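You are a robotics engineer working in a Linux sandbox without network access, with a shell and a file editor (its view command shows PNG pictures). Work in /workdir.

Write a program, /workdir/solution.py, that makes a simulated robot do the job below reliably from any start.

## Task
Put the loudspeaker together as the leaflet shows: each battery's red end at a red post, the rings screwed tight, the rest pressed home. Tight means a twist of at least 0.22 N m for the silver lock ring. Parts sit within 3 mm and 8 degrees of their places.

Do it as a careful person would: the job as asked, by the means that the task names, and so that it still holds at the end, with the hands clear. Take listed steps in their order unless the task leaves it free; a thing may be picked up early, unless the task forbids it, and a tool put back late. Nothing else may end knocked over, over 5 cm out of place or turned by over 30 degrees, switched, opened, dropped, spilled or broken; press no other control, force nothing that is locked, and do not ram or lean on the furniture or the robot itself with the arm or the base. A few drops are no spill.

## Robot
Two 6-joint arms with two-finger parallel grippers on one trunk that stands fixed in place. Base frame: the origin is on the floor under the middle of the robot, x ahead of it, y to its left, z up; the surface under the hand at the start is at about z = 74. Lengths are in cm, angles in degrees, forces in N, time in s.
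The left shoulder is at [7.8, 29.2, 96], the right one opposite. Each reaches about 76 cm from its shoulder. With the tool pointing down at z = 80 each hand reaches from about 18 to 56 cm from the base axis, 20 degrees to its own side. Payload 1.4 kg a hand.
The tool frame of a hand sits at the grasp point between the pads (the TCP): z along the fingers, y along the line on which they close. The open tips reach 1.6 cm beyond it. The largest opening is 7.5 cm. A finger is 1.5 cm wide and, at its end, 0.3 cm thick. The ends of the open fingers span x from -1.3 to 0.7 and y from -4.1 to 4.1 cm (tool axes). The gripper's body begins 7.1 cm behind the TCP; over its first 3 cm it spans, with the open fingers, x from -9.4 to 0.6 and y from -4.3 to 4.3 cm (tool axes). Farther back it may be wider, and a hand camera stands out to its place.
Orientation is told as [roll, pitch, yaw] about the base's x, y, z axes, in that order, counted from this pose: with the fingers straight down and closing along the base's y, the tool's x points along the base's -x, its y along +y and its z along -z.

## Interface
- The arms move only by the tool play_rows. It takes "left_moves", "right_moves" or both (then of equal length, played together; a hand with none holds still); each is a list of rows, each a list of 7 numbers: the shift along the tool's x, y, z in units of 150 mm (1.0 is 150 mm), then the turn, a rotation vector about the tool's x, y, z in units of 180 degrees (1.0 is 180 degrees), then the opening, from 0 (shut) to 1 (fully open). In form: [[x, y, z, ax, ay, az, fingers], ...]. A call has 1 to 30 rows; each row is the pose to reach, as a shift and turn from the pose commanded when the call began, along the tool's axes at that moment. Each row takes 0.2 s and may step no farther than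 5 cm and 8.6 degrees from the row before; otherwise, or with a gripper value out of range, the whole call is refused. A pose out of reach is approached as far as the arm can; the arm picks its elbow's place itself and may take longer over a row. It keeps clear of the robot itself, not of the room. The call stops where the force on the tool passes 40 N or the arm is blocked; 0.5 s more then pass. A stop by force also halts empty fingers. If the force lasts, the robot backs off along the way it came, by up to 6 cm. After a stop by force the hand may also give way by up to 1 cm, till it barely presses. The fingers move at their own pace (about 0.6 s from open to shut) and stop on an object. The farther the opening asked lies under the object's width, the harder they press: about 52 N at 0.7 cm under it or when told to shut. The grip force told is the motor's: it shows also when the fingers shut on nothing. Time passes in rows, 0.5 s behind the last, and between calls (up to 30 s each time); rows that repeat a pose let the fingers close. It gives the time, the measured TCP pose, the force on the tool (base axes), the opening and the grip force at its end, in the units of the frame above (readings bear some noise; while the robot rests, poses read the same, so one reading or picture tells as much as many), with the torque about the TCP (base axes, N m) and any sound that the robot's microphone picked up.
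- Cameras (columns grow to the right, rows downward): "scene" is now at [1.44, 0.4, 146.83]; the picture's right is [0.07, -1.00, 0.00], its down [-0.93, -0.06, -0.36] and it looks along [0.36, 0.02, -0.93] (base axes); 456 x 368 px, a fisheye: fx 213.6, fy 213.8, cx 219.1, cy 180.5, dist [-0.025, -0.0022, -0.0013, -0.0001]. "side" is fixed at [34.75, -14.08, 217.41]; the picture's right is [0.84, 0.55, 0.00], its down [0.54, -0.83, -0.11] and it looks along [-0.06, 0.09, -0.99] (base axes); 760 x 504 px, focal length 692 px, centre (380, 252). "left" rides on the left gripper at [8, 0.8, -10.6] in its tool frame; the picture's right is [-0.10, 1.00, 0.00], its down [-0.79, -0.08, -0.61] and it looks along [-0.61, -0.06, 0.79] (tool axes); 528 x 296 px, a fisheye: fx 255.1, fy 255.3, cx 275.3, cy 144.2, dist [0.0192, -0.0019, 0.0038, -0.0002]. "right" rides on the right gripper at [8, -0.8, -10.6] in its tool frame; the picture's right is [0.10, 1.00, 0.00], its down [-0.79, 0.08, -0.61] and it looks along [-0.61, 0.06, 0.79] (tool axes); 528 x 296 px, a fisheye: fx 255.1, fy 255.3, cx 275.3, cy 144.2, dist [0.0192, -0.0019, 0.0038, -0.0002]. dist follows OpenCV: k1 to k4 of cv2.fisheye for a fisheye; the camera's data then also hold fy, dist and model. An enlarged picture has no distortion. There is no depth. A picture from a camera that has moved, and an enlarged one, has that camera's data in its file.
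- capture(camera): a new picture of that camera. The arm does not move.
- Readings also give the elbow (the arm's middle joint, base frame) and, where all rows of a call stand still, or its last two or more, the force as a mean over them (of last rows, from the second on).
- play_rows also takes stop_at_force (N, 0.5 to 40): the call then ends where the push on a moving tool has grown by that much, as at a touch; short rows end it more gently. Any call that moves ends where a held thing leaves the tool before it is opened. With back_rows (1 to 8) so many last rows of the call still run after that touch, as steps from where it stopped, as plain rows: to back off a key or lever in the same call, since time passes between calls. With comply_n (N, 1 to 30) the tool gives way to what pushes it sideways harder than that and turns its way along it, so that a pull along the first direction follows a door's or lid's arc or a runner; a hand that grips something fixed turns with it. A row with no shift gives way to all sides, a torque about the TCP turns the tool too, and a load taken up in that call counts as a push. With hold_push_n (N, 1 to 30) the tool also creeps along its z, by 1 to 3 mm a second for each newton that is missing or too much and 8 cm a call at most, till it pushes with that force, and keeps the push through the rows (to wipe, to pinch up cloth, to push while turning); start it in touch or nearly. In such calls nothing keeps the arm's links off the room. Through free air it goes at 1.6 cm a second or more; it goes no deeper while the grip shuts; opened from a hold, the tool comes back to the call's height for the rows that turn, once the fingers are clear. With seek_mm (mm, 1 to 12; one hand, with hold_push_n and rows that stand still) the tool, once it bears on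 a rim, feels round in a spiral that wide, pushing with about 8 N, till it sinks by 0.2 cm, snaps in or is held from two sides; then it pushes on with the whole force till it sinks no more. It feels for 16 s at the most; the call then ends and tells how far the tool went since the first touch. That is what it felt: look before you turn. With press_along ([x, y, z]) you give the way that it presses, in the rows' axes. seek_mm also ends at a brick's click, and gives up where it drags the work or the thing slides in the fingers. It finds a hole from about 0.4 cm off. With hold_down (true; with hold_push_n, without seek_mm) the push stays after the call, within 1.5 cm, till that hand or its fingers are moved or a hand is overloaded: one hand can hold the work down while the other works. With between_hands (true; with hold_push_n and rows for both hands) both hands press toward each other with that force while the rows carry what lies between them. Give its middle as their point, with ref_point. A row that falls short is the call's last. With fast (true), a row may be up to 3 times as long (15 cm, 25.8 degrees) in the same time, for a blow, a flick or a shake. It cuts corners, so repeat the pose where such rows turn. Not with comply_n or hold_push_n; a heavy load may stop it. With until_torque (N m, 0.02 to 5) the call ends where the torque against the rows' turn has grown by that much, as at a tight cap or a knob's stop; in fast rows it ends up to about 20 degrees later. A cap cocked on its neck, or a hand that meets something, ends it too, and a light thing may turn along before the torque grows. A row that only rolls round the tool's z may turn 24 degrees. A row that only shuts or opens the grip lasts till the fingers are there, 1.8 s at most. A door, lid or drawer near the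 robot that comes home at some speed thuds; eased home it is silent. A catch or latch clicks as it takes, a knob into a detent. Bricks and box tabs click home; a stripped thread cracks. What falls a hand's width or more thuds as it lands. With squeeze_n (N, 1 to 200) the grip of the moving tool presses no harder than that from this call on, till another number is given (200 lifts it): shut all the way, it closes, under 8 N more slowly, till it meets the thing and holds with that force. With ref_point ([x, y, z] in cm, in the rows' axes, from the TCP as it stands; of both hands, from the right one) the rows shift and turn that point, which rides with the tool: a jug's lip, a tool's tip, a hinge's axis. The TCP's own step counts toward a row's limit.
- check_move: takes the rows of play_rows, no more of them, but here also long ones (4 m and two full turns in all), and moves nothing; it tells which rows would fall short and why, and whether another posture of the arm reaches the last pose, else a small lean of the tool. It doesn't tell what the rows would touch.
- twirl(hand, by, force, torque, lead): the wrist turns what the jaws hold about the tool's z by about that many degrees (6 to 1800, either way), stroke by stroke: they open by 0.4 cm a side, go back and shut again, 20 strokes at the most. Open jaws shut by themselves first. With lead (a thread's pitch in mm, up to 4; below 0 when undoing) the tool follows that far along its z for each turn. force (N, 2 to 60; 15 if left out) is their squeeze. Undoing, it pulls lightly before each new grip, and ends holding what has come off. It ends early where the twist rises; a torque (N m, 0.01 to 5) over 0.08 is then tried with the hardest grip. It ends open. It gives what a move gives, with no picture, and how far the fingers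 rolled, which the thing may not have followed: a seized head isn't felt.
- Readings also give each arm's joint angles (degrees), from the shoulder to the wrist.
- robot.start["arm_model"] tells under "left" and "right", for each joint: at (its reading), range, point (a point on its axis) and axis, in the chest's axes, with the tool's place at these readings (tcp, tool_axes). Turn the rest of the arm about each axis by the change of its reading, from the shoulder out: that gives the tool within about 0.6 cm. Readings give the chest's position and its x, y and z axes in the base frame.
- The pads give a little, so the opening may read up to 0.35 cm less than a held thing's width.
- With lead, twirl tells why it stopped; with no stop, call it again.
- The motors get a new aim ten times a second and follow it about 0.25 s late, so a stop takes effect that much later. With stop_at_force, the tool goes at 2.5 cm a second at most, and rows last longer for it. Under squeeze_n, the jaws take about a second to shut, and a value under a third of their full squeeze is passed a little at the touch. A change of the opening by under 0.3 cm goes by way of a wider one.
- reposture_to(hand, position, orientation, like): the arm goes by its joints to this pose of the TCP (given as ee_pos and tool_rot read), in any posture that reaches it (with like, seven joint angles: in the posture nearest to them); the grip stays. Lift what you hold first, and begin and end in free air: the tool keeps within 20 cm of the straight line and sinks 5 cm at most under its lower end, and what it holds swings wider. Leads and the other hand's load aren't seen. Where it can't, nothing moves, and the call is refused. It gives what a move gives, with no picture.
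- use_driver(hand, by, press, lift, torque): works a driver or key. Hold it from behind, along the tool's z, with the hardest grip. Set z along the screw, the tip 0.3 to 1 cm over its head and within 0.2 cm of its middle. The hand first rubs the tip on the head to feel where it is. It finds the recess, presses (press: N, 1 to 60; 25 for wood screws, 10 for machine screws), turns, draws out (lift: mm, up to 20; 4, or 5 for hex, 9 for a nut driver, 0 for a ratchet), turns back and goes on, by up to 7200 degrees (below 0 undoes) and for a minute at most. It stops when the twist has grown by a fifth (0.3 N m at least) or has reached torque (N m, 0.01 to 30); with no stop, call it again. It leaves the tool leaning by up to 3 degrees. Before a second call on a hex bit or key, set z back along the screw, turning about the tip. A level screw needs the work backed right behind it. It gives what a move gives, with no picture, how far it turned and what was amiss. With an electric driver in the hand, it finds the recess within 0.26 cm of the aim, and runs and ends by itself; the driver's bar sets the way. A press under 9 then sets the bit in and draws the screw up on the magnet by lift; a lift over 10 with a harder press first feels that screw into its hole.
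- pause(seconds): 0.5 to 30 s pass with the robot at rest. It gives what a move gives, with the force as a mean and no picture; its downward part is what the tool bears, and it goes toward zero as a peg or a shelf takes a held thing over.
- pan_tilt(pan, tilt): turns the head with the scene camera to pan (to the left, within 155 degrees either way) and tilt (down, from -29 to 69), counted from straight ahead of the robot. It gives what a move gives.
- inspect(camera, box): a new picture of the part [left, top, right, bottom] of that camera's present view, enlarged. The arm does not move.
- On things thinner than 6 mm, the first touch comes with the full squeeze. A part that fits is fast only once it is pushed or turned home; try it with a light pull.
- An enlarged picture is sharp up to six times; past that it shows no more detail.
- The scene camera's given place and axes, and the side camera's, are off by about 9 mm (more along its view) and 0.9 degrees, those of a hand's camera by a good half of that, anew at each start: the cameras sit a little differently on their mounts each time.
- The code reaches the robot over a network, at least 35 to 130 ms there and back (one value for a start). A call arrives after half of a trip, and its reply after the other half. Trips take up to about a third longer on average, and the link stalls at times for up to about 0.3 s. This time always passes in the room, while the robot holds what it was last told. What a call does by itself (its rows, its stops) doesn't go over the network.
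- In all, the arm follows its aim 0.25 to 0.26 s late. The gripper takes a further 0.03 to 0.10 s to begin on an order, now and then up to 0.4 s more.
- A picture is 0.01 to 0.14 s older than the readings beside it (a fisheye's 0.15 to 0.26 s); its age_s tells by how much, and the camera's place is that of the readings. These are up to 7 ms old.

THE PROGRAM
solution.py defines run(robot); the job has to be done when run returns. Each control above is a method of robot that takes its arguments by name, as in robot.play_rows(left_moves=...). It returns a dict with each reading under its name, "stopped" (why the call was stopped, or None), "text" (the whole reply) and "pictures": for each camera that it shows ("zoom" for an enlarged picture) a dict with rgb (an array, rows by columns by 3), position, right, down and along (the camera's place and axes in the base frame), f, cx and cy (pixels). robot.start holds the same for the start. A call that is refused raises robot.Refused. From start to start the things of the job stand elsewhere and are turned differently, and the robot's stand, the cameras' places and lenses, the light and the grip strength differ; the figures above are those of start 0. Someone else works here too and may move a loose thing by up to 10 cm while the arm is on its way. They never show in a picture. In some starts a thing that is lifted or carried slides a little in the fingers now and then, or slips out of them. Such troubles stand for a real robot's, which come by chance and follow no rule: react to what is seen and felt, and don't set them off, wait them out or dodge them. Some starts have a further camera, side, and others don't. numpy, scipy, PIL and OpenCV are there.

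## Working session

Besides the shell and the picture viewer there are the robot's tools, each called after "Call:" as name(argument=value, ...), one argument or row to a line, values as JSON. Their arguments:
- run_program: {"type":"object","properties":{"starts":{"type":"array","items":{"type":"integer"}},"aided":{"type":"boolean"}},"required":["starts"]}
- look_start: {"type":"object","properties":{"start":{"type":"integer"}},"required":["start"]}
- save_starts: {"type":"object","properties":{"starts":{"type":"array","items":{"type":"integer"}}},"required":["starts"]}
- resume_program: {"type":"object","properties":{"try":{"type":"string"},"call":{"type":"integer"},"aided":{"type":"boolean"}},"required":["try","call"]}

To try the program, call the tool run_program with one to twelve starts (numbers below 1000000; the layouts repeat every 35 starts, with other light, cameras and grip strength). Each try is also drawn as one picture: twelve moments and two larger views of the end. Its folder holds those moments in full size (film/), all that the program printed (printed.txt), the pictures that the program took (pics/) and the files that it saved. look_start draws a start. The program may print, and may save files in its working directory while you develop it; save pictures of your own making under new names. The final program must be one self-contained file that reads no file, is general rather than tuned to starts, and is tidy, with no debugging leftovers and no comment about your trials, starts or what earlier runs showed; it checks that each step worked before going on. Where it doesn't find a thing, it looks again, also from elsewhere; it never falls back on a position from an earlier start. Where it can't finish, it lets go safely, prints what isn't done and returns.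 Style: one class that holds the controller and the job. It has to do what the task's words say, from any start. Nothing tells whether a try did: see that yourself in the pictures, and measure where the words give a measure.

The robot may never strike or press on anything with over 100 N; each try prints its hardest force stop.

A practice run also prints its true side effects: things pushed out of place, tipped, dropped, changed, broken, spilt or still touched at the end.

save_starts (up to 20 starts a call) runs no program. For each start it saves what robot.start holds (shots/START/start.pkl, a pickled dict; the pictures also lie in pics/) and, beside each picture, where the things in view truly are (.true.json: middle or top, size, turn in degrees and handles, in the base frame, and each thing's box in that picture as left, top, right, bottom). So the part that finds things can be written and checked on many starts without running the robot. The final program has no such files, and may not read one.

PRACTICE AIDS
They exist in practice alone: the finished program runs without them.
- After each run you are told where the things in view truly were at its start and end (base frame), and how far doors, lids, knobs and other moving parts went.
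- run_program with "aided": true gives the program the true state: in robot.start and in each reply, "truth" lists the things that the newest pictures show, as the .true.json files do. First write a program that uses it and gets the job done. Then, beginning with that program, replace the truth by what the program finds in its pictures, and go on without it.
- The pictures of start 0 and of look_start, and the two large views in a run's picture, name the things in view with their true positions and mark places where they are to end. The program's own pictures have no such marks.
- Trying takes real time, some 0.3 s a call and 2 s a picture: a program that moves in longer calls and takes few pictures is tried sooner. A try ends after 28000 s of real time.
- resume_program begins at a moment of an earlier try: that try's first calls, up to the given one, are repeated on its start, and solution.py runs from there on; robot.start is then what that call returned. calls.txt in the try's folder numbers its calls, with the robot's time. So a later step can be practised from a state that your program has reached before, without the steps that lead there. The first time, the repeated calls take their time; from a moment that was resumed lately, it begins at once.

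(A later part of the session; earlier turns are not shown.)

Call:
run_program(
  starts=[11,19,7,10,15,18,13,5,4,6],
  aided=true,
)

```text
start 11: the program ran to its end; ended at 408 s after 264 calls; force stops 0; side effects: sp baffle is still touched; picture: runs/015_start11/film.png
truly, at the start (base frame, cm): blue circuit board middle [39.4, 0.2, 77.9], turned -90.0 degrees; woofer middle [32.5, 8.1, 75.3], turned -19.0 degrees; woofer middle [37.8, -26.5, 76.4], turned -109.0 degrees; purple battery middle [48.3, 15.3, 76.0], turned -95.0 degrees; purple battery middle [39.4, -8.3, 76.0], turned -90.0 degrees; teal baffle middle [47.7, 0.2, 76.1], turned -90.0 degrees; silver lock ring middle [55.3, 24.8, 76.0], turned 139.0 degrees; round grille middle [65.4, 5.8, 75.4], turned 147.0 degrees; copper tweeter middle [40.4, 16.5, 76.0], turned -162.0 degrees; orange bumper middle [47.7, 33.2, 75.6], turned 71.0 degrees; silver lock ring middle [64.6, -21.6, 76.0], turned -82.0 degrees; round grille middle [32.1, -15.2, 74.5], turned -2.0 degrees; copper tweeter middle [48.6, -33.3, 74.9], turned 24.0 degrees; orange bumper middle [64.6, -7.0, 76.7], turned 156.0 degrees; white bass tube middle [38.2, 28.3, 76.2], turned 93.0 degrees; yellow knob middle [54.3, -28.2, 75.8], turned 140.0 degrees
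truly, at the end (base frame, cm): blue circuit board middle [57.2, 0.2, 77.9], turned -89.0 degrees; woofer middle [32.5, 8.1, 75.3], turned -19.0 degrees; woofer middle [37.8, -26.5, 76.4], turned -109.0 degrees; purple battery middle [57.2, 6.8, 76.4], turned -90.0 degrees; purple battery middle [57.2, -6.4, 76.4], turned -90.0 degrees; teal baffle middle [57.2, 0.2, 78.5], turned -90.0 degrees; silver lock ring middle [55.3, 24.8, 76.0], turned 139.0 degrees; round grille middle [65.5, 5.8, 75.3], turned 147.0 degrees; copper tweeter middle [40.4, 16.5, 76.0], turned -162.0 degrees; orange bumper middle [47.7, 33.2, 75.6], turned 71.0 degrees; silver lock ring middle [64.6, -21.6, 76.0], turned -82.0 degrees; round grille middle [32.1, -15.2, 74.5], turned -2.0 degrees; copper tweeter middle [48.6, -33.3, 74.9], turned 24.0 degrees; orange bumper middle [64.6, -7.0, 76.7], turned 156.0 degrees; white bass tube middle [38.2, 28.3, 76.2], turned 93.0 degrees; yellow knob middle [54.3, -28.2, 75.8], turned 140.0 degrees
erve OFF [-0.14 -0.11  2.27 -0.29  0.63  0.03] truth [-0.3 -0.1  2.4] tilt 1 yaw -90.0 Fread [-2.1, -1.2, 3.9]
[237 371s] bear 0 N  h 1.64 off [-0.31 -0.04  1.64 -0.07  0.52  0.16] Fread [5.8, 2.2, 0.3] w 4.76
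[238 372s] bear 0 N  h 1.38 off [-0.05 -0.07  1.38 -0.01 -0.08  0.01] Fread [-0.3, -0.2, 1.4] w 4.76
[239 373s] bear 0 N  h 1.28 off [-0.07 -0.04  1.28  0.06 -0.03  0.05] Fread [-5.1, -2.7, 1.7] w 4.76
[240 374s] bear 2 N  h 0.44 off [-0.09 -0.15  0.44 -0.33  0.09  0.02] Fread [2.4, 0.8, 3.7] w 4.76
[241 376s] bear 2 N  h 0.35 off [-0.02 -0.21  0.35 -0.32  0.01 -0.07] Fread [6.0, 2.1, 8.2] w 4.76
[242 377s] bear 4 N  h 0.24 off [-0.07 -0.15  0.24 -0.56 -0.08 -0.02] Fread [-0.6, -0.8, 7.6] w 4.76
[243 378s] bear 7 N  h 0.01 off [-0.04 -0.37  0.01 -1.13 -0.15 -0.09] Fread [-3.7, 0.1, 10.0] w 4.76
[244 379s] bear 7 N  h -0.03 off [-0.03 -0.39 -0.03 -1.24 -0.22 -0.02] Fread [-2.9, -1.2, 11.3] w 4.76
[245 381s] bear 10 N  h -0.68 off [-0.08 -0.44 -0.68 -1.83 -0.25  0.3 ] Fread [-0.5, 0.2, 12.0] w 4.75
[246 382s] bear 10 N  h -0.71 off [-0.02 -0.4  -0.71 -1.78 -0.37  0.3 ] Fread [-1.3, 0.6, 15.0] w 4.75
[247 383s] bear 14 N  h -0.95 off [-0.18 -0.5  -0.95 -1.89 -0.05  0.28] Fread [2.4, 1.7, 19.3] w 4.75
[248 384s] bear 14 N  h -0.98 off [-0.21 -0.49 -0.98 -1.9  -0.04  0.3 ] Fread [1.4, 2.0, 20.0] w 4.75
[250 386s] fix_in_hand #82 sup 0.84/163/1 baffle w 4.75 F 47.4 change [-0.16 -0.01 -0.1  -0.09 -1.96  0.15]
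[250 386s] fix_on_kit #83 sup 0.63/143/4 right jump [ 0.04  0.12  0.03 -0.07 -0.15 -0.14]
[250 386s] observe OFF [ 0.23  0.02  0.04  0.28 -2.49  0.16] truth [ 0.  -0.1  0.1] tilt 2 yaw -90.0 Fread [-3.8, -1.6, 1.0]
[251 389s]   !! heard: snap
[253 391s] RELEASED baffle w 5.23 off [ 0.  0. -0.] tilt 0 yaw -90.0 real 171
[255 396s] fix_on_kit #84 sup 0.90/97/1 right jump [-0.17  0.17  0.05 -0.19  0.27 -0.04]
[258 400s] settle 3 calls 2 err [-0.05 -0.01  0.17  0.4  -0.66 -0.02]
[260 403s] bear 2 N  h 0.02 off [-0.2  -0.09  0.02  0.    0.08  0.03] Fread [-11.1, -6.4, 3.2] w 0.01
[261 404s] bear 5 N  h -0.15 off [-0.25 -0.05 -0.15 -0.    0.25  0.12] Fread [1.2, 1.3, 8.8] w 0.01
[262 405s] bear 8 N  h -0.31 off [-0.27 -0.1  -0.31 -0.1   0.38  0.1 ] Fread [-2.8, -1.0, 11.6] w 0.01
[263 407s] bear 12 N  h -0.55 off [-0.47 -0.13 -0.55 -0.43  0.76  0.27] Fread [-4.3, -2.4, 16.8] w 0.01
[264 408s]   !! stopped in row 3 (right hand): the arm was blocked (hand on something outside); the commanded pose is now the measured one
[264 408s] SETBACK the arm was stopped

start 19: the program ran to its end; ended at 251 s after 162 calls; force stops 0; side effects: none; picture: runs/015_start19/film.png
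truly, at the start (base frame, cm): blue circuit board middle [39.4, 5.2, 77.9], turned -90.0 degrees; woofer middle [47.1, 23.8, 76.4], turned 117.0 degrees; woofer middle [62.9, -18.5, 76.4], turned 141.0 degrees; purple battery middle [37.7, 23.9, 76.0], turned -51.0 degrees; purple battery middle [39.4, -3.3, 76.0], turned -90.0 degrees; teal baffle middle [47.7, 5.2, 76.1], turned -90.0 degrees; silver lock ring middle [50.8, 34.7, 76.0], turned -130.0 degrees; round grille middle [41.6, 34.0, 75.6], turned 149.0 degrees; copper tweeter middle [65.7, 31.5, 75.0], turned 83.0 degrees; orange bumper middle [34.0, 36.9, 74.8], turned -81.0 degrees; silver lock ring middle [46.8, -21.2, 76.0], turned -34.0 degrees; round grille middle [47.5, -33.0, 74.5], turned 138.0 degrees; copper tweeter middle [36.8, 11.6, 76.0], turned -2.0 degrees; orange bumper middle [35.9, -19.8, 76.7], turned -13.0 degrees; white bass tube middle [65.9, 19.7, 75.1], turned -5.0 degrees; yellow knob middle [53.8, -29.7, 74.7], turned 5.0 degrees
truly, at the end (base frame, cm): blue circuit board middle [57.1, 5.2, 77.9], turned -91.0 degrees; woofer middle [57.0, 23.6, 76.4], turned 115.0 degrees; woofer middle [62.9, -18.5, 76.4], turned 141.0 degrees; purple battery middle [43.4, 23.4, 76.0], turned -57.0 degrees; purple battery middle [39.4, -3.3, 76.0], turned -90.0 degrees; teal baffle middle [57.2, 5.2, 78.5], turned -90.0 degrees; silver lock ring middle [50.8, 34.7, 76.0], turned -130.0 degrees; round grille middle [41.6, 34.0, 75.6], turned 149.0 degrees; copper tweeter middle [65.7, 31.5, 75.0], turned 83.0 degrees; orange bumper middle [34.0, 36.9, 74.8], turned -81.0 degrees; silver lock ring middle [46.8, -21.2, 76.0], turned -34.0 degrees; round grille middle [47.5, -33.0,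 74.5], turned 138.0 degrees; copper tweeter middle [36.8, 11.6, 76.0], turned -2.0 degrees; orange bumper middle [35.9, -19.8, 76.7], turned -13.0 degrees; white bass tube middle [65.9, 19.7, 75.1], turned -5.0 degrees; yellow knob middle [55.7, 5.3, 79.5], turned 22.0 degrees
.1, 2.1]
[144 234s] settle 6 calls 5 err [-0.03  0.02  0.07 -0.82 -0.5  -0.26]
[145 234s] fix_in_hand #43 sup 0.86/7/1 knob w 1.63 F 49.1 change [ 0.03 -0.01 -0.02  0.24  0.23 -0.39]
[145 234s] fix_on_kit #44 sup 0.79/298/1 right jump [ 0.03 -0.07 -0.07  0.04  0.13 -0.13]
[145 234s] observe OFF [ 0.1   0.02  1.66 -0.92 -0.95 -0.22] truth [0.2 0.  1.6] tilt 2 yaw 21.0 Fread [2.6, 1.0, -0.5]
[146 236s] settle 1 calls 1 err [ 0.01  0.04  0.05 -0.82 -0.44 -0.68]
[147 236s] fix_in_hand #45 sup 0.83/7/1 knob w 1.63 F 48.8 change [ 0.01 -0.01 -0.01  0.02  0.24  0.03]
[147 236s] fix_on_kit #46 sup 0.79/301/1 right jump [ 0.08 -0.08  0.01 -0.09 -0.11 -0.13]
[147 236s] observe OFF [ 0.22  0.05  1.73 -0.73 -0.85 -0.84] truth [0.3 0.1 1.7] tilt 2 yaw 21.0 Fread [0.1, -1.2, -0.4]
[149 239s] settle 2 calls 2 err [ 0.05  0.    0.11 -0.93 -0.27 -0.71]
[150 239s] fix_in_hand #47 sup 0.80/7/1 knob w 1.63 F 49.2 change [ 0.    0.   -0.   -0.01 -0.13  0.02]
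[150 239s] fix_on_kit #48 sup 0.78/296/1 right jump [-0.03  0.04 -0.02  0.03  0.04  0.02]
[150 239s] observe OFF [ 0.14  0.15  1.75 -0.47 -0.8  -0.69] truth [0.2 0.2 1.7] tilt 1 yaw 21.0 Fread [-1.7, -1.3, -1.1]
[152 240s] fix_in_hand #49 sup 0.90/7/1 knob w 1.63 F 49.0 change [ 0.    0.02  0.   -0.24  0.06  0.31]
[152 240s] fix_on_kit #50 sup 0.78/294/1 right jump [ 0.07 -0.04  0.12 -0.02 -0.09 -0.09]
[152 240s] observe OFF [ 0.03  0.09  1.27 -0.46 -0.11 -0.78] truth [0.1 0.1 1.2] tilt 1 yaw 21.0 Fread [-1.8, -0.8, 2.1]
[153 242s] bear 0 N  h 1.04 off [ 0.06  0.01  1.04 -0.11 -0.34  0.1 ] Fread [7.2, 6.5, 1.0] w 1.63
[154 243s] bear 0 N  h 0.75 off [-0.    0.07  0.75  0.05 -0.31  0.13] Fread [4.8, 2.4, 0.6] w 1.63
[155 245s] bear 0 N  h 0.71 off [ 0.02  0.05  0.71  0.03 -0.29  0.1 ] Fread [-8.4, -5.7, -0.4] w 1.63
[156 246s]   !! heard: snap
[156 246s] bear 2 N  h -0.03 off [-0.12 -0.07 -0.03 -0.31  0.08  0.06] Fread [3.1, 1.8, 3.7] w 1.63
[158 247s] fix_in_hand #51 sup 0.87/6/1 knob w 1.63 F 49.8 change [-0.03 -0.03  0.01  0.39 -1.52 -0.47]
[158 247s] fix_on_kit #52 sup 0.77/276/1 right jump [-0.06 -0.05 -0.13 -0.22  0.2  -0.03]
[158 247s] observe OFF [-0.15  0.04 -0.03  0.13 -1.44  0.32] truth [-0.1  0.1 -0.1] tilt 1 yaw 22.0 Fread [2.8, 1.9, -0.8]
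[161 251s] RELEASED knob w 2.28 off [-0.1  0.1 -0.1] tilt 0 yaw 22.0 real 96
[161 251s] RESULT knob [-0.1  0.1 -0.1] snapped True snap
[162 251s] fix_on_kit #53 sup 0.78/299/1 right jump [-0.02  0.05  0.03 -0.   -0.05  0.05]
[162 251s] cpu 26.909305544 real 420.4586079120636

start 7: the program ran to its end; ended at 268 s after 180 calls; force stops 1, the hardest at 40 N; side effects: none; picture: runs/015_start7/film.png
truly, at the start (base frame, cm): blue circuit board middle [24.4, 0.2, 77.9], turned -90.0 degrees; woofer middle [28.8, 35.1, 75.3], turned -29.0 degrees; woofer middle [53.1, -14.6, 75.7], turned 68.0 degrees; purple battery middle [24.5, 13.8, 76.0], turned 151.0 degrees; purple battery middle [24.4, -8.3, 76.0], turned -90.0 degrees; teal baffle middle [32.7, 0.2, 76.1], turned -90.0 degrees; silver lock ring middle [35.7, 26.2, 76.0], turned -90.0 degrees; round grille middle [19.9, 24.0, 75.3], turned -120.0 degrees; copper tweeter middle [27.9, 22.9, 76.0], turned 6.0 degrees; orange bumper middle [49.2, -7.2, 76.7], turned 36.0 degrees; silver lock ring middle [33.0, -28.0, 76.0], turned -123.0 degrees; round grille middle [19.8, -20.4, 75.3], turned 135.0 degrees; copper tweeter middle [28.1, -14.4, 76.0], turned 38.0 degrees; orange bumper middle [23.1, -28.3, 76.7], turned 110.0 degrees; white bass tube middle [41.9, 20.0, 76.2], turned -45.0 degrees; yellow knob middle [37.1, -14.7, 75.8], turned -162.0 degrees
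truly, at the end (base frame, cm): blue circuit board middle [41.9, 0.2, 78.2], turned -90.0 degrees; woofer middle [28.8, 35.1, 75.3], turned -29.0 degrees; woofer middle [53.1, -14.6, 75.7], turned 68.0 degrees; purple battery middle [24.5, 13.8, 76.0], turned 151.0 degrees; purple battery middle [42.2, 6.8, 76.5], turned -90.0 degrees; teal baffle middle [42.2, 0.8, 79.6], turned -91.0 degrees; silver lock ring middle [35.7, 26.2, 76.0], turned -90.0 degrees; round grille middle [19.9, 24.0, 75.3], turned -120.0 degrees; copper tweeter middle [27.9, 22.9, 76.0], turned 6.0 degrees; orange bumper middle [49.2, -7.2, 76.7], turned 36.0 degrees; silver lock ring middle [33.0, -28.0, 76.0], turned -123.0 degrees; round grille middle [19.7, -20.4, 75.3], turned 135.0 degrees; copper tweeter middle [28.1, -14.4, 76.0], turned 38.0 degrees; orange bumper middle [23.1, -28.3, 76.7], turned 110.0 degrees; white bass tube middle [41.9, 20.0, 76.2], turned -45.0 degrees; yellow knob middle [37.1, -14.7, 75.8], turned -162.0 degrees
 [-0.12  0.08  0.67 -0.07 -0.43  0.18] Fread [-7.3, 5.6, 0.0] w 0.46
[147 220s] bear 0 N  h 0.63 off [-0.    0.16  0.63 -0.   -0.38  0.25] Fread [-8.2, 7.3, 1.3] w 0.46
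[148 221s] bear 2 N  h 0.56 off [-0.04  0.05  0.56  0.04 -0.36  0.08] Fread [-8.3, 7.7, 3.2] w 0.46
[149 221s] fix_in_hand #50 sup 0.93/43/1 board w 0.46 F 59.6 change [-0.01 -0.01  0.01 -0.   -0.11  0.06]
[149 221s] fix_on_kit #51 sup 0.81/384/1 left jump [0.09 0.12 0.08 0.06 0.01 0.26]
[149 221s] observe OFF [ 0.04  0.17  0.63  0.11 -0.46  0.28] truth [0.  0.2 0.7] tilt 1 yaw -89.0 Fread [-8.3, 7.7, 3.2]
[150 225s] bear 3 N SWAY h 0.00 off [-0.   -0.04  0.    0.11  0.03 -0.05] Fread [-2.8, 2.0, 1.0] w 0.46
[151 226s] bear 4 N  h -0.10 off [ 0.14 -0.01 -0.1  -0.02 -0.12  0.09] Fread [3.7, -3.1, 6.7] w 0.46
[152 228s] bear 7 N  h -0.22 off [ 0.06 -0.14 -0.22 -0.12 -0.28  0.  ] Fread [3.1, -3.6, 10.1] w 0.46
[153 229s] bear 7 N  h -0.26 off [ 0.15 -0.02 -0.26 -0.1  -0.28  0.09] Fread [4.0, -3.3, 10.7] w 0.46
[154 230s] bear 10 N  h -0.35 off [-0.   -0.14 -0.35 -0.07 -0.21 -0.05] Fread [3.1, -2.3, 13.5] w 0.46
[155 231s] bear 14 N  h -0.49 off [ 0.08 -0.03 -0.49 -0.13 -0.18  0.16] Fread [2.2, -2.3, 16.4] w 0.46
[156 232s] bear 14 N  h -0.51 off [ 0.05 -0.08 -0.51 -0.16 -0.22  0.08] Fread [3.5, -2.8, 19.2] w 0.46
[158 234s] fix_in_hand #52 sup 0.82/43/1 board w 0.46 F 60.0 change [-0.02 -0.01  0.06 -0.14  3.09  0.25]
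[158 234s] fix_on_kit #53 sup 0.81/382/1 left jump [-0.01  0.12 -0.14  0.06  0.32 -0.06]
[158 234s] observe OFF [ 0.01 -0.   -0.13 -0.14  2.95 -0.3 ] truth [-0.1  0.   0. ] tilt 0 yaw -90.0 Fread [0.1, 1.0, 0.2]
[161 237s] RELEASED board w 1.04 off [0. 0. 0.] tilt 0 yaw -90.0 real 124
[161 237s] RESULT board [0. 0. 0.] snapped False 
[162 237s] fix_on_kit #54 sup 0.83/443/1 left jump [-0.01 -0.04 -0.14 -0.09  0.17  0.11]
[162 237s] ===== baffle [2.9, 2.9]
[165 245s] fix_on_thing #55 sup 0.77/222/3 baffle rel change [-0.19  0.13  0.02 -0.93 -0.02  0.13] at [32.77  0.07 76.12] tilt 1
[167 247s] fix_on_thing #56 sup 0.79/246/3 baffle rel change [-0.06 -0.11  0.2  -0.41 -0.51  0.52] at [32.76  0.05 76.09] tilt 1
[173 256s] settle 5 calls 4 err [-0.05  0.02 -0.05 -0.35 -0.63 -0.09]
[175 260s] plan left 6.0 [0.55 0.55 0.98] lean 12 roll 0 yaw -90 lift 0.0 w 5.93 59.9
[177 263s] fix_in_hand #57 sup 0.82/211/1 baffle w 5.93 F 59.0 change [-0.13  0.01  0.18 -0.94 -1.07  0.23]
[177 263s] fix_on_kit #58 sup 0.00/0/4 left jump [0. 0. 0. 0. 0. 0.]
[177 263s] SETBACK the case is not recognised

start 10: the program ran to its end; ended at 108 s after 69 calls; force stops 0; side effects: none; picture: runs/015_start10/film.png
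truly, at the start (base frame, cm): blue circuit board middle [34.4, 0.2, 77.9], turned -90.0 degrees; woofer middle [27.2, 15.7, 75.3], turned -89.0 degrees; woofer middle [33.1, -28.9, 76.4], turned -23.0 degrees; purple battery middle [29.6, 7.9, 75.7], turned 11.0 degrees; purple battery middle [27.4, -8.3, 74.9], turned 46.0 degrees; teal baffle middle [42.7, 0.2, 76.1], turned -90.0 degrees; silver lock ring middle [56.6, 26.3, 76.0], turned -81.0 degrees; round grille middle [30.9, 29.6, 75.2], turned 90.0 degrees; copper tweeter middle [36.4, -6.0, 76.0], turned -43.0 degrees; orange bumper middle [44.0, 29.4, 76.7], turned 60.0 degrees; silver lock ring middle [45.7, -20.3, 76.0], turned -76.0 degrees; round grille middle [27.7, -19.8, 74.5], turned 50.0 degrees; copper tweeter middle [63.0, 4.0, 74.9], turned -6.0 degrees; orange bumper middle [57.3, -26.4, 76.7], turned 93.0 degrees; white bass tube middle [35.7, 29.7, 76.2], turned -115.0 degrees; yellow knob middle [36.3, -22.3, 75.8], turned 38.0 degrees
truly, at the end (base frame, cm): blue circuit board middle [34.4, 0.2, 77.9], turned -90.0 degrees; woofer middle [27.2, 15.7, 75.3], turned -89.0 degrees; woofer middle [33.1, -28.9, 76.4], turned -23.0 degrees; purple battery middle [29.6, 7.9, 75.7], turned 11.0 degrees; purple battery middle [27.4, -8.3, 74.9], turned 46.0 degrees; teal baffle middle [51.5, 0.4, 78.5], turned -90.0 degrees; silver lock ring middle [56.6, 26.3, 76.0], turned -81.0 degrees; round grille middle [30.9, 29.6, 75.2], turned 90.0 degrees; copper tweeter middle [36.4, -6.0, 76.0], turned -43.0 degrees; orange bumper middle [44.0, 29.4, 76.7], turned 60.0 degrees; silver lock ring middle [45.7, -20.3, 76.0], turned -76.0 degrees; round grille middle [27.7, -19.8, 74.5], turned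 50.0 degrees; copper tweeter middle [63.0, 4.0, 74.9], turned -6.0 degrees; orange bumper middle [57.3, -26.4, 76.7], turned 93.0 degrees; white bass tube middle [35.7, 29.7, 76.2], turned -115.0 degrees; yellow knob middle [36.3, -22.3, 75.8], turned 38.0 degrees
t 0.0 w 4.72 57.2
[45 82s] fix_in_hand #11 sup 0.73/172/1 baffle w 4.72 F 56.9 change [-0.05 -0.    0.04 -0.12  0.15  0.15]
[45 82s] fix_on_kit #12 sup 0.80/72/1 left jump [ 0.1   0.06 -0.13  0.24  0.22 -0.11]
[45 82s] observe OFF [-0.16  0.14  2.91  1.35  0.59 -0.22] truth [-0.1  0.2  2.9] tilt 1 yaw -90.0 Fread [-8.2, 2.9, -0.9]
[51 90s] settle 6 calls 6 err [-0.11  0.02 -0.03  1.22  0.75  0.01]
[52 90s] fix_in_hand #13 sup 0.73/171/1 baffle w 4.72 F 56.6 change [-0.01 -0.   -0.01  0.31 -0.14 -0.05]
[52 90s] fix_on_kit #14 sup 0.77/74/1 left jump [ 0.07  0.06 -0.02  0.07  0.05 -0.13]
[52 90s] observe OFF [ 0.12 -0.03  3.    0.78  0.42 -0.18] truth [0.1 0.  3. ] tilt 1 yaw -90.0 Fread [-7.8, 2.6, -1.5]
[54 91s] fix_in_hand #15 sup 0.76/172/1 baffle w 4.72 F 57.3 change [ 0.02  0.    0.03 -0.28  0.25  0.05]
[54 91s] fix_on_kit #16 sup 0.79/77/1 left jump [-0.08 -0.05  0.02  0.03  0.03  0.03]
[54 91s] observe OFF [-0.26  0.16  1.66  1.84  1.49 -0.04] truth [-0.2  0.2  1.7] tilt 2 yaw -90.0 Fread [-2.1, 0.7, 1.2]
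[55 93s] bear 0 N  h 0.22 off [-0.72  0.23  0.22  0.85  1.49 -0.02] Fread [11.3, -4.2, -2.1] w 4.72
[56 94s] bear 0 N  h -0.04 off [-0.7   0.27 -0.04  0.78  1.31  0.03] Fread [5.6, -3.9, 3.6] w 4.72
[57 95s] bear 0 N  h -0.06 off [-0.71  0.26 -0.06  0.79  1.33  0.02] Fread [0.4, -1.0, 2.3] w 4.72
[58 96s] bear 2 N  h -0.22 off [-0.68  0.35 -0.22  0.99  1.25 -0.01] Fread [4.0, -1.9, 7.6] w 4.72
[59 98s] bear 2 N  h -0.25 off [-0.67  0.35 -0.25  1.07  1.2  -0.02] Fread [-0.8, -0.4, 8.0] w 4.72
[60 99s] bear 4 N  h -0.30 off [-0.69  0.38 -0.3   1.14  1.15 -0.02] Fread [-1.4, 0.3, 9.2] w 4.72
[61 100s] bear 7 N  h -0.41 off [-0.71  0.46 -0.41  1.3   1.19 -0.06] Fread [-4.1, 0.5, 11.5] w 4.72
[62 101s] bear 10 N  h -0.56 off [-0.75  0.52 -0.56  1.68  1.11 -0.09] Fread [-6.4, 1.8, 14.2] w 4.72
[63 102s] bear 10 N  h -0.57 off [-0.74  0.52 -0.57  1.68  1.09 -0.09] Fread [-2.2, -0.4, 15.5] w 4.72
[64 103s] bear 14 N  h -0.68 off [-0.77  0.58 -0.68  1.91  1.14 -0.08] Fread [0.3, -1.9, 19.9] w 4.72
[66 105s] fix_in_hand #17 sup 0.73/170/1 baffle w 4.72 F 56.7 change [-0.04  0.08 -0.15 -0.62 -1.05 -0.27]
[66 105s] fix_on_kit #18 sup 0.78/87/1 left jump [-0.07 -0.13 -0.07 -0.26 -0.19 -0.03]
[66 105s] observe OFF [-0.71  0.16 -0.05  0.06 -0.13  0.26] truth [-0.7  0.2 -0. ] tilt 0 yaw -90.0 Fread [-3.3, 1.0, 0.6]
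[69 108s] RELEASED baffle w 5.23 off [-0.7  0.2 -0. ] tilt 0 yaw -90.0 real 98
[69 108s] RESULT baffle [-0.7  0.2 -0. ] snapped False 
[69 108s] FAILED

start 15: the program ran to its end; ended at 89 s after 48 calls; force stops 0; side effects: none; picture: runs/015_start15/film.png
truly, at the start (base frame, cm): blue circuit board middle [29.4, -4.8, 77.9], turned -90.0 degrees; woofer middle [22.5, -2.1, 75.3], turned 92.0 degrees; woofer middle [30.5, -34.5, 76.4], turned 111.0 degrees; purple battery middle [22.8, 8.2, 74.9], turned -47.0 degrees; purple battery middle [29.4, -13.3, 76.0], turned -90.0 degrees; teal baffle middle [37.7, -4.8, 76.1], turned -90.0 degrees; silver lock ring middle [44.6, 20.3, 76.0], turned -72.0 degrees; round grille middle [25.0, 27.2, 75.1], turned -85.0 degrees; copper tweeter middle [57.4, 24.1, 74.9], turned -11.0 degrees; orange bumper middle [28.2, 16.9, 76.7], turned 70.0 degrees; silver lock ring middle [40.4, -36.8, 75.6], turned 15.0 degrees; round grille middle [23.3, -27.2, 74.5], turned -166.0 degrees; copper tweeter middle [31.9, 7.2, 76.0], turned 130.0 degrees; orange bumper middle [44.1, -23.4, 76.7], turned -54.0 degrees; white bass tube middle [32.1, 30.1, 75.1], turned 160.0 degrees; yellow knob middle [30.7, -21.5, 75.8], turned -54.0 degrees
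truly, at the end (base frame, cm): blue circuit board middle [29.4, -4.8, 77.9], turned -90.0 degrees; woofer middle [22.5, -2.1, 75.3], turned 92.0 degrees; woofer middle [30.5, -34.5, 76.4], turned 111.0 degrees; purple battery middle [22.8, 8.2, 74.9], turned -47.0 degrees; purple battery middle [29.4, -13.3, 76.0], turned -90.0 degrees; teal baffle middle [47.2, -4.8, 78.6], turned -90.0 degrees; silver lock ring middle [44.6, 20.3, 76.0], turned -72.0 degrees; round grille middle [25.0, 27.2, 75.1], turned -85.0 degrees; copper tweeter middle [57.4, 24.1, 74.9], turned -11.0 degrees; orange bumper middle [28.2, 16.9, 76.7], turned 70.0 degrees; silver lock ring middle [40.4, -36.8, 75.6], turned 15.0 degrees; round grille middle [23.3, -27.2, 74.5], turned -166.0 degrees; copper tweeter middle [31.9, 7.2, 76.0], turned 130.0 degrees; orange bumper middle [44.1, -23.4, 76.7], turned -54.0 degrees; white bass tube middle [32.1, 30.1, 75.1], turned 160.0 degrees; yellow knob middle [30.7, -21.5, 75.8], turned -54.0 degrees
[14 15s] calibrate_mount #1 sup 0.98/28/3 left [  8.6    0.61 -10.78]
[16 20s] fix_on_kit #2 sup 0.84/327/4 left jump [-0.18 -0.66  0.17 -2.9  -2.44  0.49]
[18 25s] fix_on_kit #3 sup 0.86/367/4 left jump [-0.04  0.12 -0.14  0.26  0.19  0.34]
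[21 32s] fix_on_kit #4 sup 0.83/384/4 left jump [-0.26 -0.06  0.1   0.44 -0.22 -0.02]
[21 32s] [ 0.11 -0.35  0.27 -3.39 -0.66  0.64  0.    0.12  0.04  0.1  -0.09 -0.05 -1.29  0.28 -0.06 -0.16 -0.04  0.08  0.01 -0.   -0.  ]
[25 40s] calibrate_mount #5 sup 0.97/27/3 right [  7.75  -0.09 -10.45]
[27 44s] fix_on_kit #6 sup 0.84/276/4 right jump [-0.19 -0.99 -0.57  0.19  3.88 -3.17]
[29 49s] fix_on_kit #7 sup 0.87/371/4 right jump [-0.17 -0.11 -0.07 -0.24  0.48  0.07]
[32 56s] fix_on_kit #8 sup 0.85/367/4 right jump [-0.34  0.13 -0.01 -0.46  0.68  0.04]
[32 56s] [-0.61  0.49  0.6   2.44  0.88 -2.81  0.    0.02  0.    0.75 -0.13  0.05  1.36 -0.43  0.08 -0.15  0.08  0.03 -0.    0.    0.  ]
[34 63s] seed 15 {0: (47.2, -4.8)}
[34 63s] ===== baffle [3.7, 2.3]
[37 70s] fix_on_thing #9 sup 0.87/225/3 baffle rel change [-0.16 -0.16  0.09  0.18 -0.65 -0.19] at [37.79 -4.71 76.06] tilt 0
[39 73s] fix_on_thing #10 sup 0.86/234/3 baffle rel change [ 0.07  0.04 -0.01 -0.04  0.14  0.15] at [37.78 -4.72 76.06] tilt 0
[41 77s] settle 1 calls 0 err [ 0.01  0.05  0.03  0.11 -0.05  0.01]
[43 80s] plan right 6.0 [0.55 0.15 0.98] lean 12 roll 0 yaw 90 lift 0.0 w 5.95 57.6
[45 84s] fix_in_hand #11 sup 0.86/212/1 baffle w 5.95 F 57.2 change [-0.03  0.02 -0.01  0.02  0.12 -0.04]
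[45 84s] fix_on_kit #12 sup 0.00/0/4 right jump [0. 0. 0. 0. 0. 0.]
[45 84s] SETBACK the case is not recognised

start 18: the program ran to its end; ended at 117 s after 76 calls; force stops 0; side effects: none; picture: runs/015_start18/film.png
truly, at the start (base frame, cm): blue circuit board middle [39.4, -4.8, 77.9], turned -90.0 degrees; woofer middle [56.7, 21.4, 76.4], turned 145.0 degrees; woofer middle [53.9, -27.9, 76.4], turned 61.0 degrees; purple battery middle [35.0, 7.8, 75.8], turned -2.0 degrees; purple battery middle [34.0, -12.2, 75.6], turned -1.0 degrees; teal baffle middle [47.7, -4.8, 76.1], turned -90.0 degrees; silver lock ring middle [47.6, 24.7, 76.0], turned -98.0 degrees; round grille middle [39.2, 24.4, 75.6], turned 42.0 degrees; copper tweeter middle [30.9, 0.4, 74.9], turned -149.0 degrees; orange bumper middle [66.5, 3.8, 75.6], turned 167.0 degrees; silver lock ring middle [44.4, -39.2, 74.9], turned -47.0 degrees; round grille middle [63.4, -29.6, 75.6], turned -138.0 degrees; copper tweeter middle [39.8, -24.1, 76.0], turned 169.0 degrees; orange bumper middle [65.9, -16.3, 75.6], turned 4.0 degrees; white bass tube middle [66.7, 20.4, 75.1], turned 97.0 degrees; yellow knob middle [43.9, -18.9, 75.8], turned -179.0 degrees
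truly, at the end (base frame, cm): blue circuit board middle [39.4, -4.8, 77.9], turned -90.0 degrees; woofer middle [56.7, 21.4, 76.4], turned 145.0 degrees; woofer middle [53.9, -27.9, 76.4], turned 61.0 degrees; purple battery middle [35.0, 7.8, 75.8], turned -2.0 degrees; purple battery middle [34.0, -12.2, 75.6], turned -1.0 degrees; teal baffle middle [56.5, -5.0, 78.5], turned -90.0 degrees; silver lock ring middle [47.6, 24.7, 76.0], turned -97.0 degrees; round grille middle [39.2, 24.4, 75.6], turned 42.0 degrees; copper tweeter middle [30.9, 0.4, 74.9], turned -149.0 degrees; orange bumper middle [66.5, 3.8, 75.6], turned 167.0 degrees; silver lock ring middle [44.4, -39.2, 74.9], turned -47.0 degrees; round grille middle [63.4, -29.6, 75.6], turned -138.0 degrees; copper tweeter middle [39.8, -24.1, 76.0], turned 169.0 degrees; orange bumper middle [65.9, -16.3, 75.6], turned 4.0 degrees; white bass tube middle [66.7, 20.4, 75.1], turned 97.0 degrees; yellow knob middle [43.9, -18.9, 75.8], turned -179.0 degrees
 0.05  0.1  -0.04]
[54 93s] fix_on_kit #16 sup 0.80/230/1 right jump [ 0.04  0.07  0.06  0.01 -0.03  0.06]
[54 93s] observe OFF [ 0.1   0.06  2.95 -0.31  0.18  0.13] truth [0.1 0.  3. ] tilt 1 yaw -90.0 Fread [-2.0, -0.3, 1.0]
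[57 97s] settle 3 calls 3 err [-0.05 -0.01 -0.02 -0.38  0.75  0.11]
[58 97s] fix_in_hand #17 sup 0.84/157/1 baffle w 4.76 F 55.8 change [ 0.01  0.   -0.01 -0.03  0.13  0.01]
[58 97s] fix_on_kit #18 sup 0.80/230/1 right jump [-0.04  0.01 -0.05 -0.06  0.04  0.01]
[58 97s] observe OFF [ 0.08  0.06  2.95 -0.31  0.27  0.12] truth [0.1 0.  3. ] tilt 1 yaw -90.0 Fread [1.9, 1.3, -0.7]
[60 99s] fix_in_hand #19 sup 0.83/157/1 baffle w 4.76 F 56.1 change [-0.   -0.   -0.    0.12 -0.16 -0.04]
[60 99s] fix_on_kit #20 sup 0.80/193/1 right jump [0.03 0.02 0.04 0.02 0.03 0.01]
[60 99s] observe OFF [-0.14 -0.01  1.97 -0.6   1.12  0.1 ] truth [-0.2  0.   2. ] tilt 2 yaw -90.0 Fread [-3.2, -0.4, 1.5]
[61 101s] bear 0 N  h 0.72 off [-0.69 -0.23  0.72 -0.73  1.5   0.06] Fread [8.1, 2.7, -1.1] w 4.76
[62 102s] bear 0 N  h 0.18 off [-0.71 -0.14  0.18 -0.26  1.27  0.17] Fread [2.8, 0.7, 2.5] w 4.76
[63 103s] bear 0 N  h 0.16 off [-0.67 -0.16  0.16 -0.32  1.28  0.04] Fread [-7.9, -2.1, 2.1] w 4.76
[64 104s] bear 2 N  h -0.16 off [-0.73 -0.24 -0.16 -0.52  1.36  0.16] Fread [0.0, -0.2, 7.1] w 4.76
[65 105s] bear 2 N  h -0.19 off [-0.72 -0.24 -0.19 -0.58  1.39  0.05] Fread [-5.4, -2.1, 6.3] w 4.76
[66 106s] bear 4 N  h -0.27 off [-0.78 -0.26 -0.27 -0.75  1.44  0.15] Fread [-6.9, -1.2, 9.5] w 4.76
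[67 108s] bear 7 N  h -0.38 off [-0.79 -0.35 -0.38 -0.95  1.44  0.06] Fread [-3.6, 0.0, 12.8] w 4.76
[68 109s] bear 10 N  h -0.55 off [-0.9  -0.41 -0.55 -1.49  1.45  0.19] Fread [1.8, 1.9, 16.4] w 4.76
[69 110s] bear 10 N  h -0.58 off [-0.91 -0.43 -0.58 -1.51  1.5   0.17] Fread [-6.0, -0.1, 16.2] w 4.76
[70 111s] bear 14 N  h -0.74 off [-0.99 -0.47 -0.74 -1.77  1.65  0.17] Fread [-3.7, 0.3, 19.9] w 4.76
[71 112s] bear 14 N  h -0.74 off [-0.97 -0.47 -0.74 -1.76  1.62  0.16] Fread [-3.4, -0.6, 19.7] w 4.76
[73 114s] fix_in_hand #21 sup 0.84/158/1 baffle w 4.76 F 56.3 change [-0.11 -0.01 -0.09  0.07 -1.89 -0.03]
[73 114s] fix_on_kit #22 sup 0.82/118/1 right jump [-0.   -0.01 -0.07  0.09  0.07 -0.07]
[73 114s] observe OFF [-0.68 -0.17 -0.11  0.24 -0.3   0.17] truth [-0.7 -0.2 -0. ] tilt 0 yaw -90.0 Fread [-0.7, 0.7, 1.2]
[76 117s] RELEASED baffle w 5.24 off [-0.7 -0.2 -0. ] tilt 0 yaw -90.0 real 112
[76 117s] RESULT baffle [-0.7 -0.2 -0. ] snapped False 
[76 117s] FAILED

start 13: the program ran to its end; ended at 523 s after 322 calls; force stops 0; side effects: none; picture: runs/015_start13/film.png
truly, at the start (base frame, cm): blue circuit board middle [44.4, 10.2, 77.9], turned -90.0 degrees; woofer middle [43.6, 33.0, 76.4], turned 176.0 degrees; woofer middle [71.7, 20.7, 75.3], turned -97.0 degrees; purple battery middle [42.9, 23.3, 76.0], turned -59.0 degrees; purple battery middle [38.8, -0.9, 75.6], turned -6.0 degrees; teal baffle middle [52.7, 10.2, 76.1], turned -90.0 degrees; silver lock ring middle [55.1, 43.3, 74.9], turned -124.0 degrees; round grille middle [37.9, 13.7, 74.5], turned 91.0 degrees; copper tweeter middle [47.8, 45.0, 74.9], turned 71.0 degrees; orange bumper middle [73.1, 36.0, 75.6], turned -39.0 degrees; silver lock ring middle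 [58.9, -8.5, 76.0], turned -35.0 degrees; round grille middle [44.3, -22.3, 74.5], turned 14.0 degrees; copper tweeter middle [50.0, -23.3, 74.9], turned -106.0 degrees; orange bumper middle [49.6, -8.7, 76.7], turned -144.0 degrees; white bass tube middle [54.9, 33.3, 76.2], turned 47.0 degrees; yellow knob middle [55.7, -16.3, 75.8], turned 2.0 degrees
truly, at the end (base frame, cm): blue circuit board middle [44.4, 10.2, 77.9], turned -90.0 degrees; woofer middle [62.2, 17.3, 78.9], turned -119.0 degrees; woofer middle [71.7, 20.7, 75.3], turned -97.0 degrees; purple battery middle [42.9, 23.3, 76.0], turned -59.0 degrees; purple battery middle [38.8, -0.9, 75.6], turned -6.0 degrees; teal baffle middle [62.2, 10.2, 78.5], turned -90.0 degrees; silver lock ring middle [62.3, 17.3, 79.9], turned 36.0 degrees; round grille middle [62.3, 17.3, 81.1], turned 59.0 degrees; copper tweeter middle [47.8, 45.0, 74.9], turned 71.0 degrees; orange bumper middle [73.1, 36.0, 75.6], turned -39.0 degrees; silver lock ring middle [58.9, -8.5, 76.0], turned -35.0 degrees; round grille middle [44.3, -22.3, 74.5], turned 14.0 degrees; copper tweeter middle [50.0, -23.3, 74.9], turned -106.0 degrees; orange bumper middle [49.6, -8.7, 76.7], turned -144.0 degrees; white bass tube middle [54.9, 33.3, 76.2], turned 47.0 degrees; yellow knob middle [55.7, -16.3, 75.8], turned 2.0 degrees
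s] observe OFF [ 0.14  0.11  0.85  0.28 -0.34 -0.69] truth [0.2  0.1  0.84] tilt 0 yaw 59.0 Fread [-9.7, 2.8, 0.1]
[303 501s] settle 6 calls 6 err [-0.36  0.1  -0.53 -0.27  0.83 -0.16]
[304 501s] fix_in_hand #86 sup 0.78/24/1 grille w 4.59 F 57.8 change [ 0.   -0.01 -0.    0.05  0.07  0.01]
[304 501s] fix_on_kit #87 sup 0.85/380/1 left jump [ 0.07 -0.13  0.12  0.04 -0.21 -0.16]
[304 501s] observe OFF [-0.13 -0.06  0.59 -0.35  0.07 -0.34] truth [-0.1  -0.1   0.44] tilt 1 yaw 60.0 Fread [-11.8, 1.6, -0.1]
[308 506s] settle 4 calls 4 err [ 0.04  0.01  0.06 -0.11 -0.16  0.01]
[309 506s] fix_in_hand #88 sup 0.79/24/1 grille w 4.59 F 58.0 change [ 0.01  0.01 -0.01  0.06 -0.02 -0.  ]
[309 506s] fix_on_kit #89 sup 0.85/394/1 left jump [-0.13 -0.01 -0.18 -0.1   0.19  0.02]
[309 506s] observe OFF [ 0.06 -0.02  0.89 -0.39 -0.58  0.  ] truth [ 0.2  -0.1   0.84] tilt 0 yaw 60.0 Fread [3.0, 0.2, 0.2]
[311 508s] fix_in_hand #90 sup 0.77/24/1 grille w 4.59 F 57.6 change [ 0.07 -0.04 -0.06 -0.71 -0.42  0.6 ]
[311 508s] fix_on_kit #91 sup 0.85/369/1 left jump [ 0.05  0.05  0.1  -0.01 -0.06  0.05]
[311 508s] observe OFF [-0.19  0.03  0.25  0.31 -0.73 -0.19] truth [0.   0.   0.24] tilt 1 yaw 60.0 Fread [-5.6, 2.1, 2.1]
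[312 510s] bear 0 N  h 0.26 off [-0.1   0.14  0.26  0.14 -0.25  0.1 ] Fread [-14.5, 3.1, 0.4] w 4.59
[313 511s]   !! heard: snap
[313 511s] bear 2 N  h 0.16 off [-0.03  0.07  0.16  0.31 -0.08 -0.03] Fread [-8.1, 1.6, 2.9] w 4.59
[314 511s] fix_in_hand #92 sup 0.80/24/1 grille w 4.59 F 58.0 change [-0.04  0.04  0.03  0.83  0.54 -0.76]
[314 511s] fix_on_kit #93 sup 0.83/370/1 left jump [-0.11 -0.03  0.01  0.08 -0.47 -0.02]
[314 511s] observe OFF [-0.06  0.05  0.16 -0.29  0.46  0.24] truth [0.2  0.   0.14] tilt 1 yaw 60.0 Fread [-8.1, 1.6, 2.9]
[315 516s] bear 3 N SWAY h 0.05 off [-0.12  0.01  0.05  0.13  0.24  0.05] Fread [-2.7, 0.5, 6.4] w 4.59
[317 517s] fix_in_hand #94 sup 0.82/24/1 grille w 4.59 F 58.3 change [-0.02 -0.    0.02 -0.1  -0.26  0.06]
[317 517s] fix_on_kit #95 sup 0.84/368/1 left jump [-0.04  0.08 -0.13 -0.03 -0.02  0.11]
[317 517s] observe OFF [-0.08  0.03  0.17  0.03 -0.27  0.12] truth [0.1  0.   0.14] tilt 1 yaw 60.0 Fread [2.9, -0.8, 1.5]
[318 519s]   !! heard: pop
[321 522s] RELEASED grille w 5.22 off [0.1  0.   0.24] tilt 0 yaw 59.0 real 468
[321 522s] RESULT grille [0.1  0.   0.24] snapped True snappop
[322 522s] fix_on_kit #96 sup 0.87/412/1 left jump [ 0.07 -0.01  0.2   0.11  0.34  0.09]
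[322 522s] cpu 40.50846165 real 1098.9391005039215

start 5: the program ran to its end; ended at 95 s after 49 calls; force stops 0; side effects: none; picture: runs/015_start5/film.png
truly, at the start (base frame, cm): blue circuit board middle [29.4, -4.8, 77.9], turned -90.0 degrees; woofer middle [58.0, 0.3, 75.7], turned 32.0 degrees; woofer middle [22.7, -15.4, 75.3], turned 71.0 degrees; purple battery middle [27.1, 8.7, 76.0], turned 12.0 degrees; purple battery middle [29.4, -13.3, 76.0], turned -90.0 degrees; teal baffle middle [37.7, -4.8, 76.1], turned -90.0 degrees; silver lock ring middle [37.4, 28.9, 74.9], turned -115.0 degrees; round grille middle [25.1, 27.5, 74.5], turned 54.0 degrees; copper tweeter middle [38.9, 11.3, 76.0], turned -49.0 degrees; orange bumper middle [37.8, 22.4, 76.7], turned 90.0 degrees; silver lock ring middle [41.3, -27.2, 76.0], turned 82.0 degrees; round grille middle [26.9, -24.7, 75.6], turned -144.0 degrees; copper tweeter middle [30.0, -32.7, 76.0], turned 93.0 degrees; orange bumper middle [57.3, -21.7, 74.8], turned -166.0 degrees; white bass tube middle [29.7, 13.0, 76.2], turned 129.0 degrees; yellow knob middle [22.6, -31.7, 74.7], turned 48.0 degrees
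truly, at the end (base frame, cm): blue circuit board middle [29.4, -4.8, 77.9], turned -90.0 degrees; woofer middle [58.0, 0.3, 75.7], turned 32.0 degrees; woofer middle [22.7, -15.4, 75.3], turned 71.0 degrees; purple battery middle [27.1, 8.7, 76.0], turned 12.0 degrees; purple battery middle [29.4, -13.3, 76.0], turned -90.0 degrees; teal baffle middle [47.0, -4.7, 78.9], turned -91.0 degrees; silver lock ring middle [37.4, 28.9, 74.9], turned -115.0 degrees; round grille middle [25.1, 27.5, 74.5], turned 54.0 degrees; copper tweeter middle [38.9, 11.3, 76.0], turned -49.0 degrees; orange bumper middle [37.8, 22.4, 76.7], turned 90.0 degrees; silver lock ring middle [41.3, -27.2, 76.0], turned 82.0 degrees; round grille middle [26.9, -24.7, 75.6], turned -144.0 degrees; copper tweeter middle [30.0, -32.7, 76.0], turned 93.0 degrees; orange bumper middle [57.3, -21.7, 74.8], turned -166.0 degrees; white bass tube middle [29.7, 13.0, 76.2], turned 129.0 degrees; yellow knob middle [22.6, -31.7, 74.7], turned 48.0 degrees
[14 15s] calibrate_mount #1 sup 0.99/28/3 left [  7.97   0.84 -11.31]
[16 20s] fix_on_kit #2 sup 0.84/216/4 left jump [ 0.01  1.33 -0.44  2.69  3.85  0.58]
[18 25s] fix_on_kit #3 sup 0.86/361/4 left jump [ 0.04  0.2  -0.33  0.06  0.22 -0.11]
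[21 32s] fix_on_kit #4 sup 0.84/360/4 left jump [-0.24  0.04 -0.09  0.48  0.3  -0.07]
[21 32s] [ 0.53  0.54  0.71  3.27 -0.08  0.03  0.    0.09  0.02  0.66 -0.08 -0.01  1.53 -0.12  0.11 -0.11  0.   -0.02  0.    0.   -0.  ]
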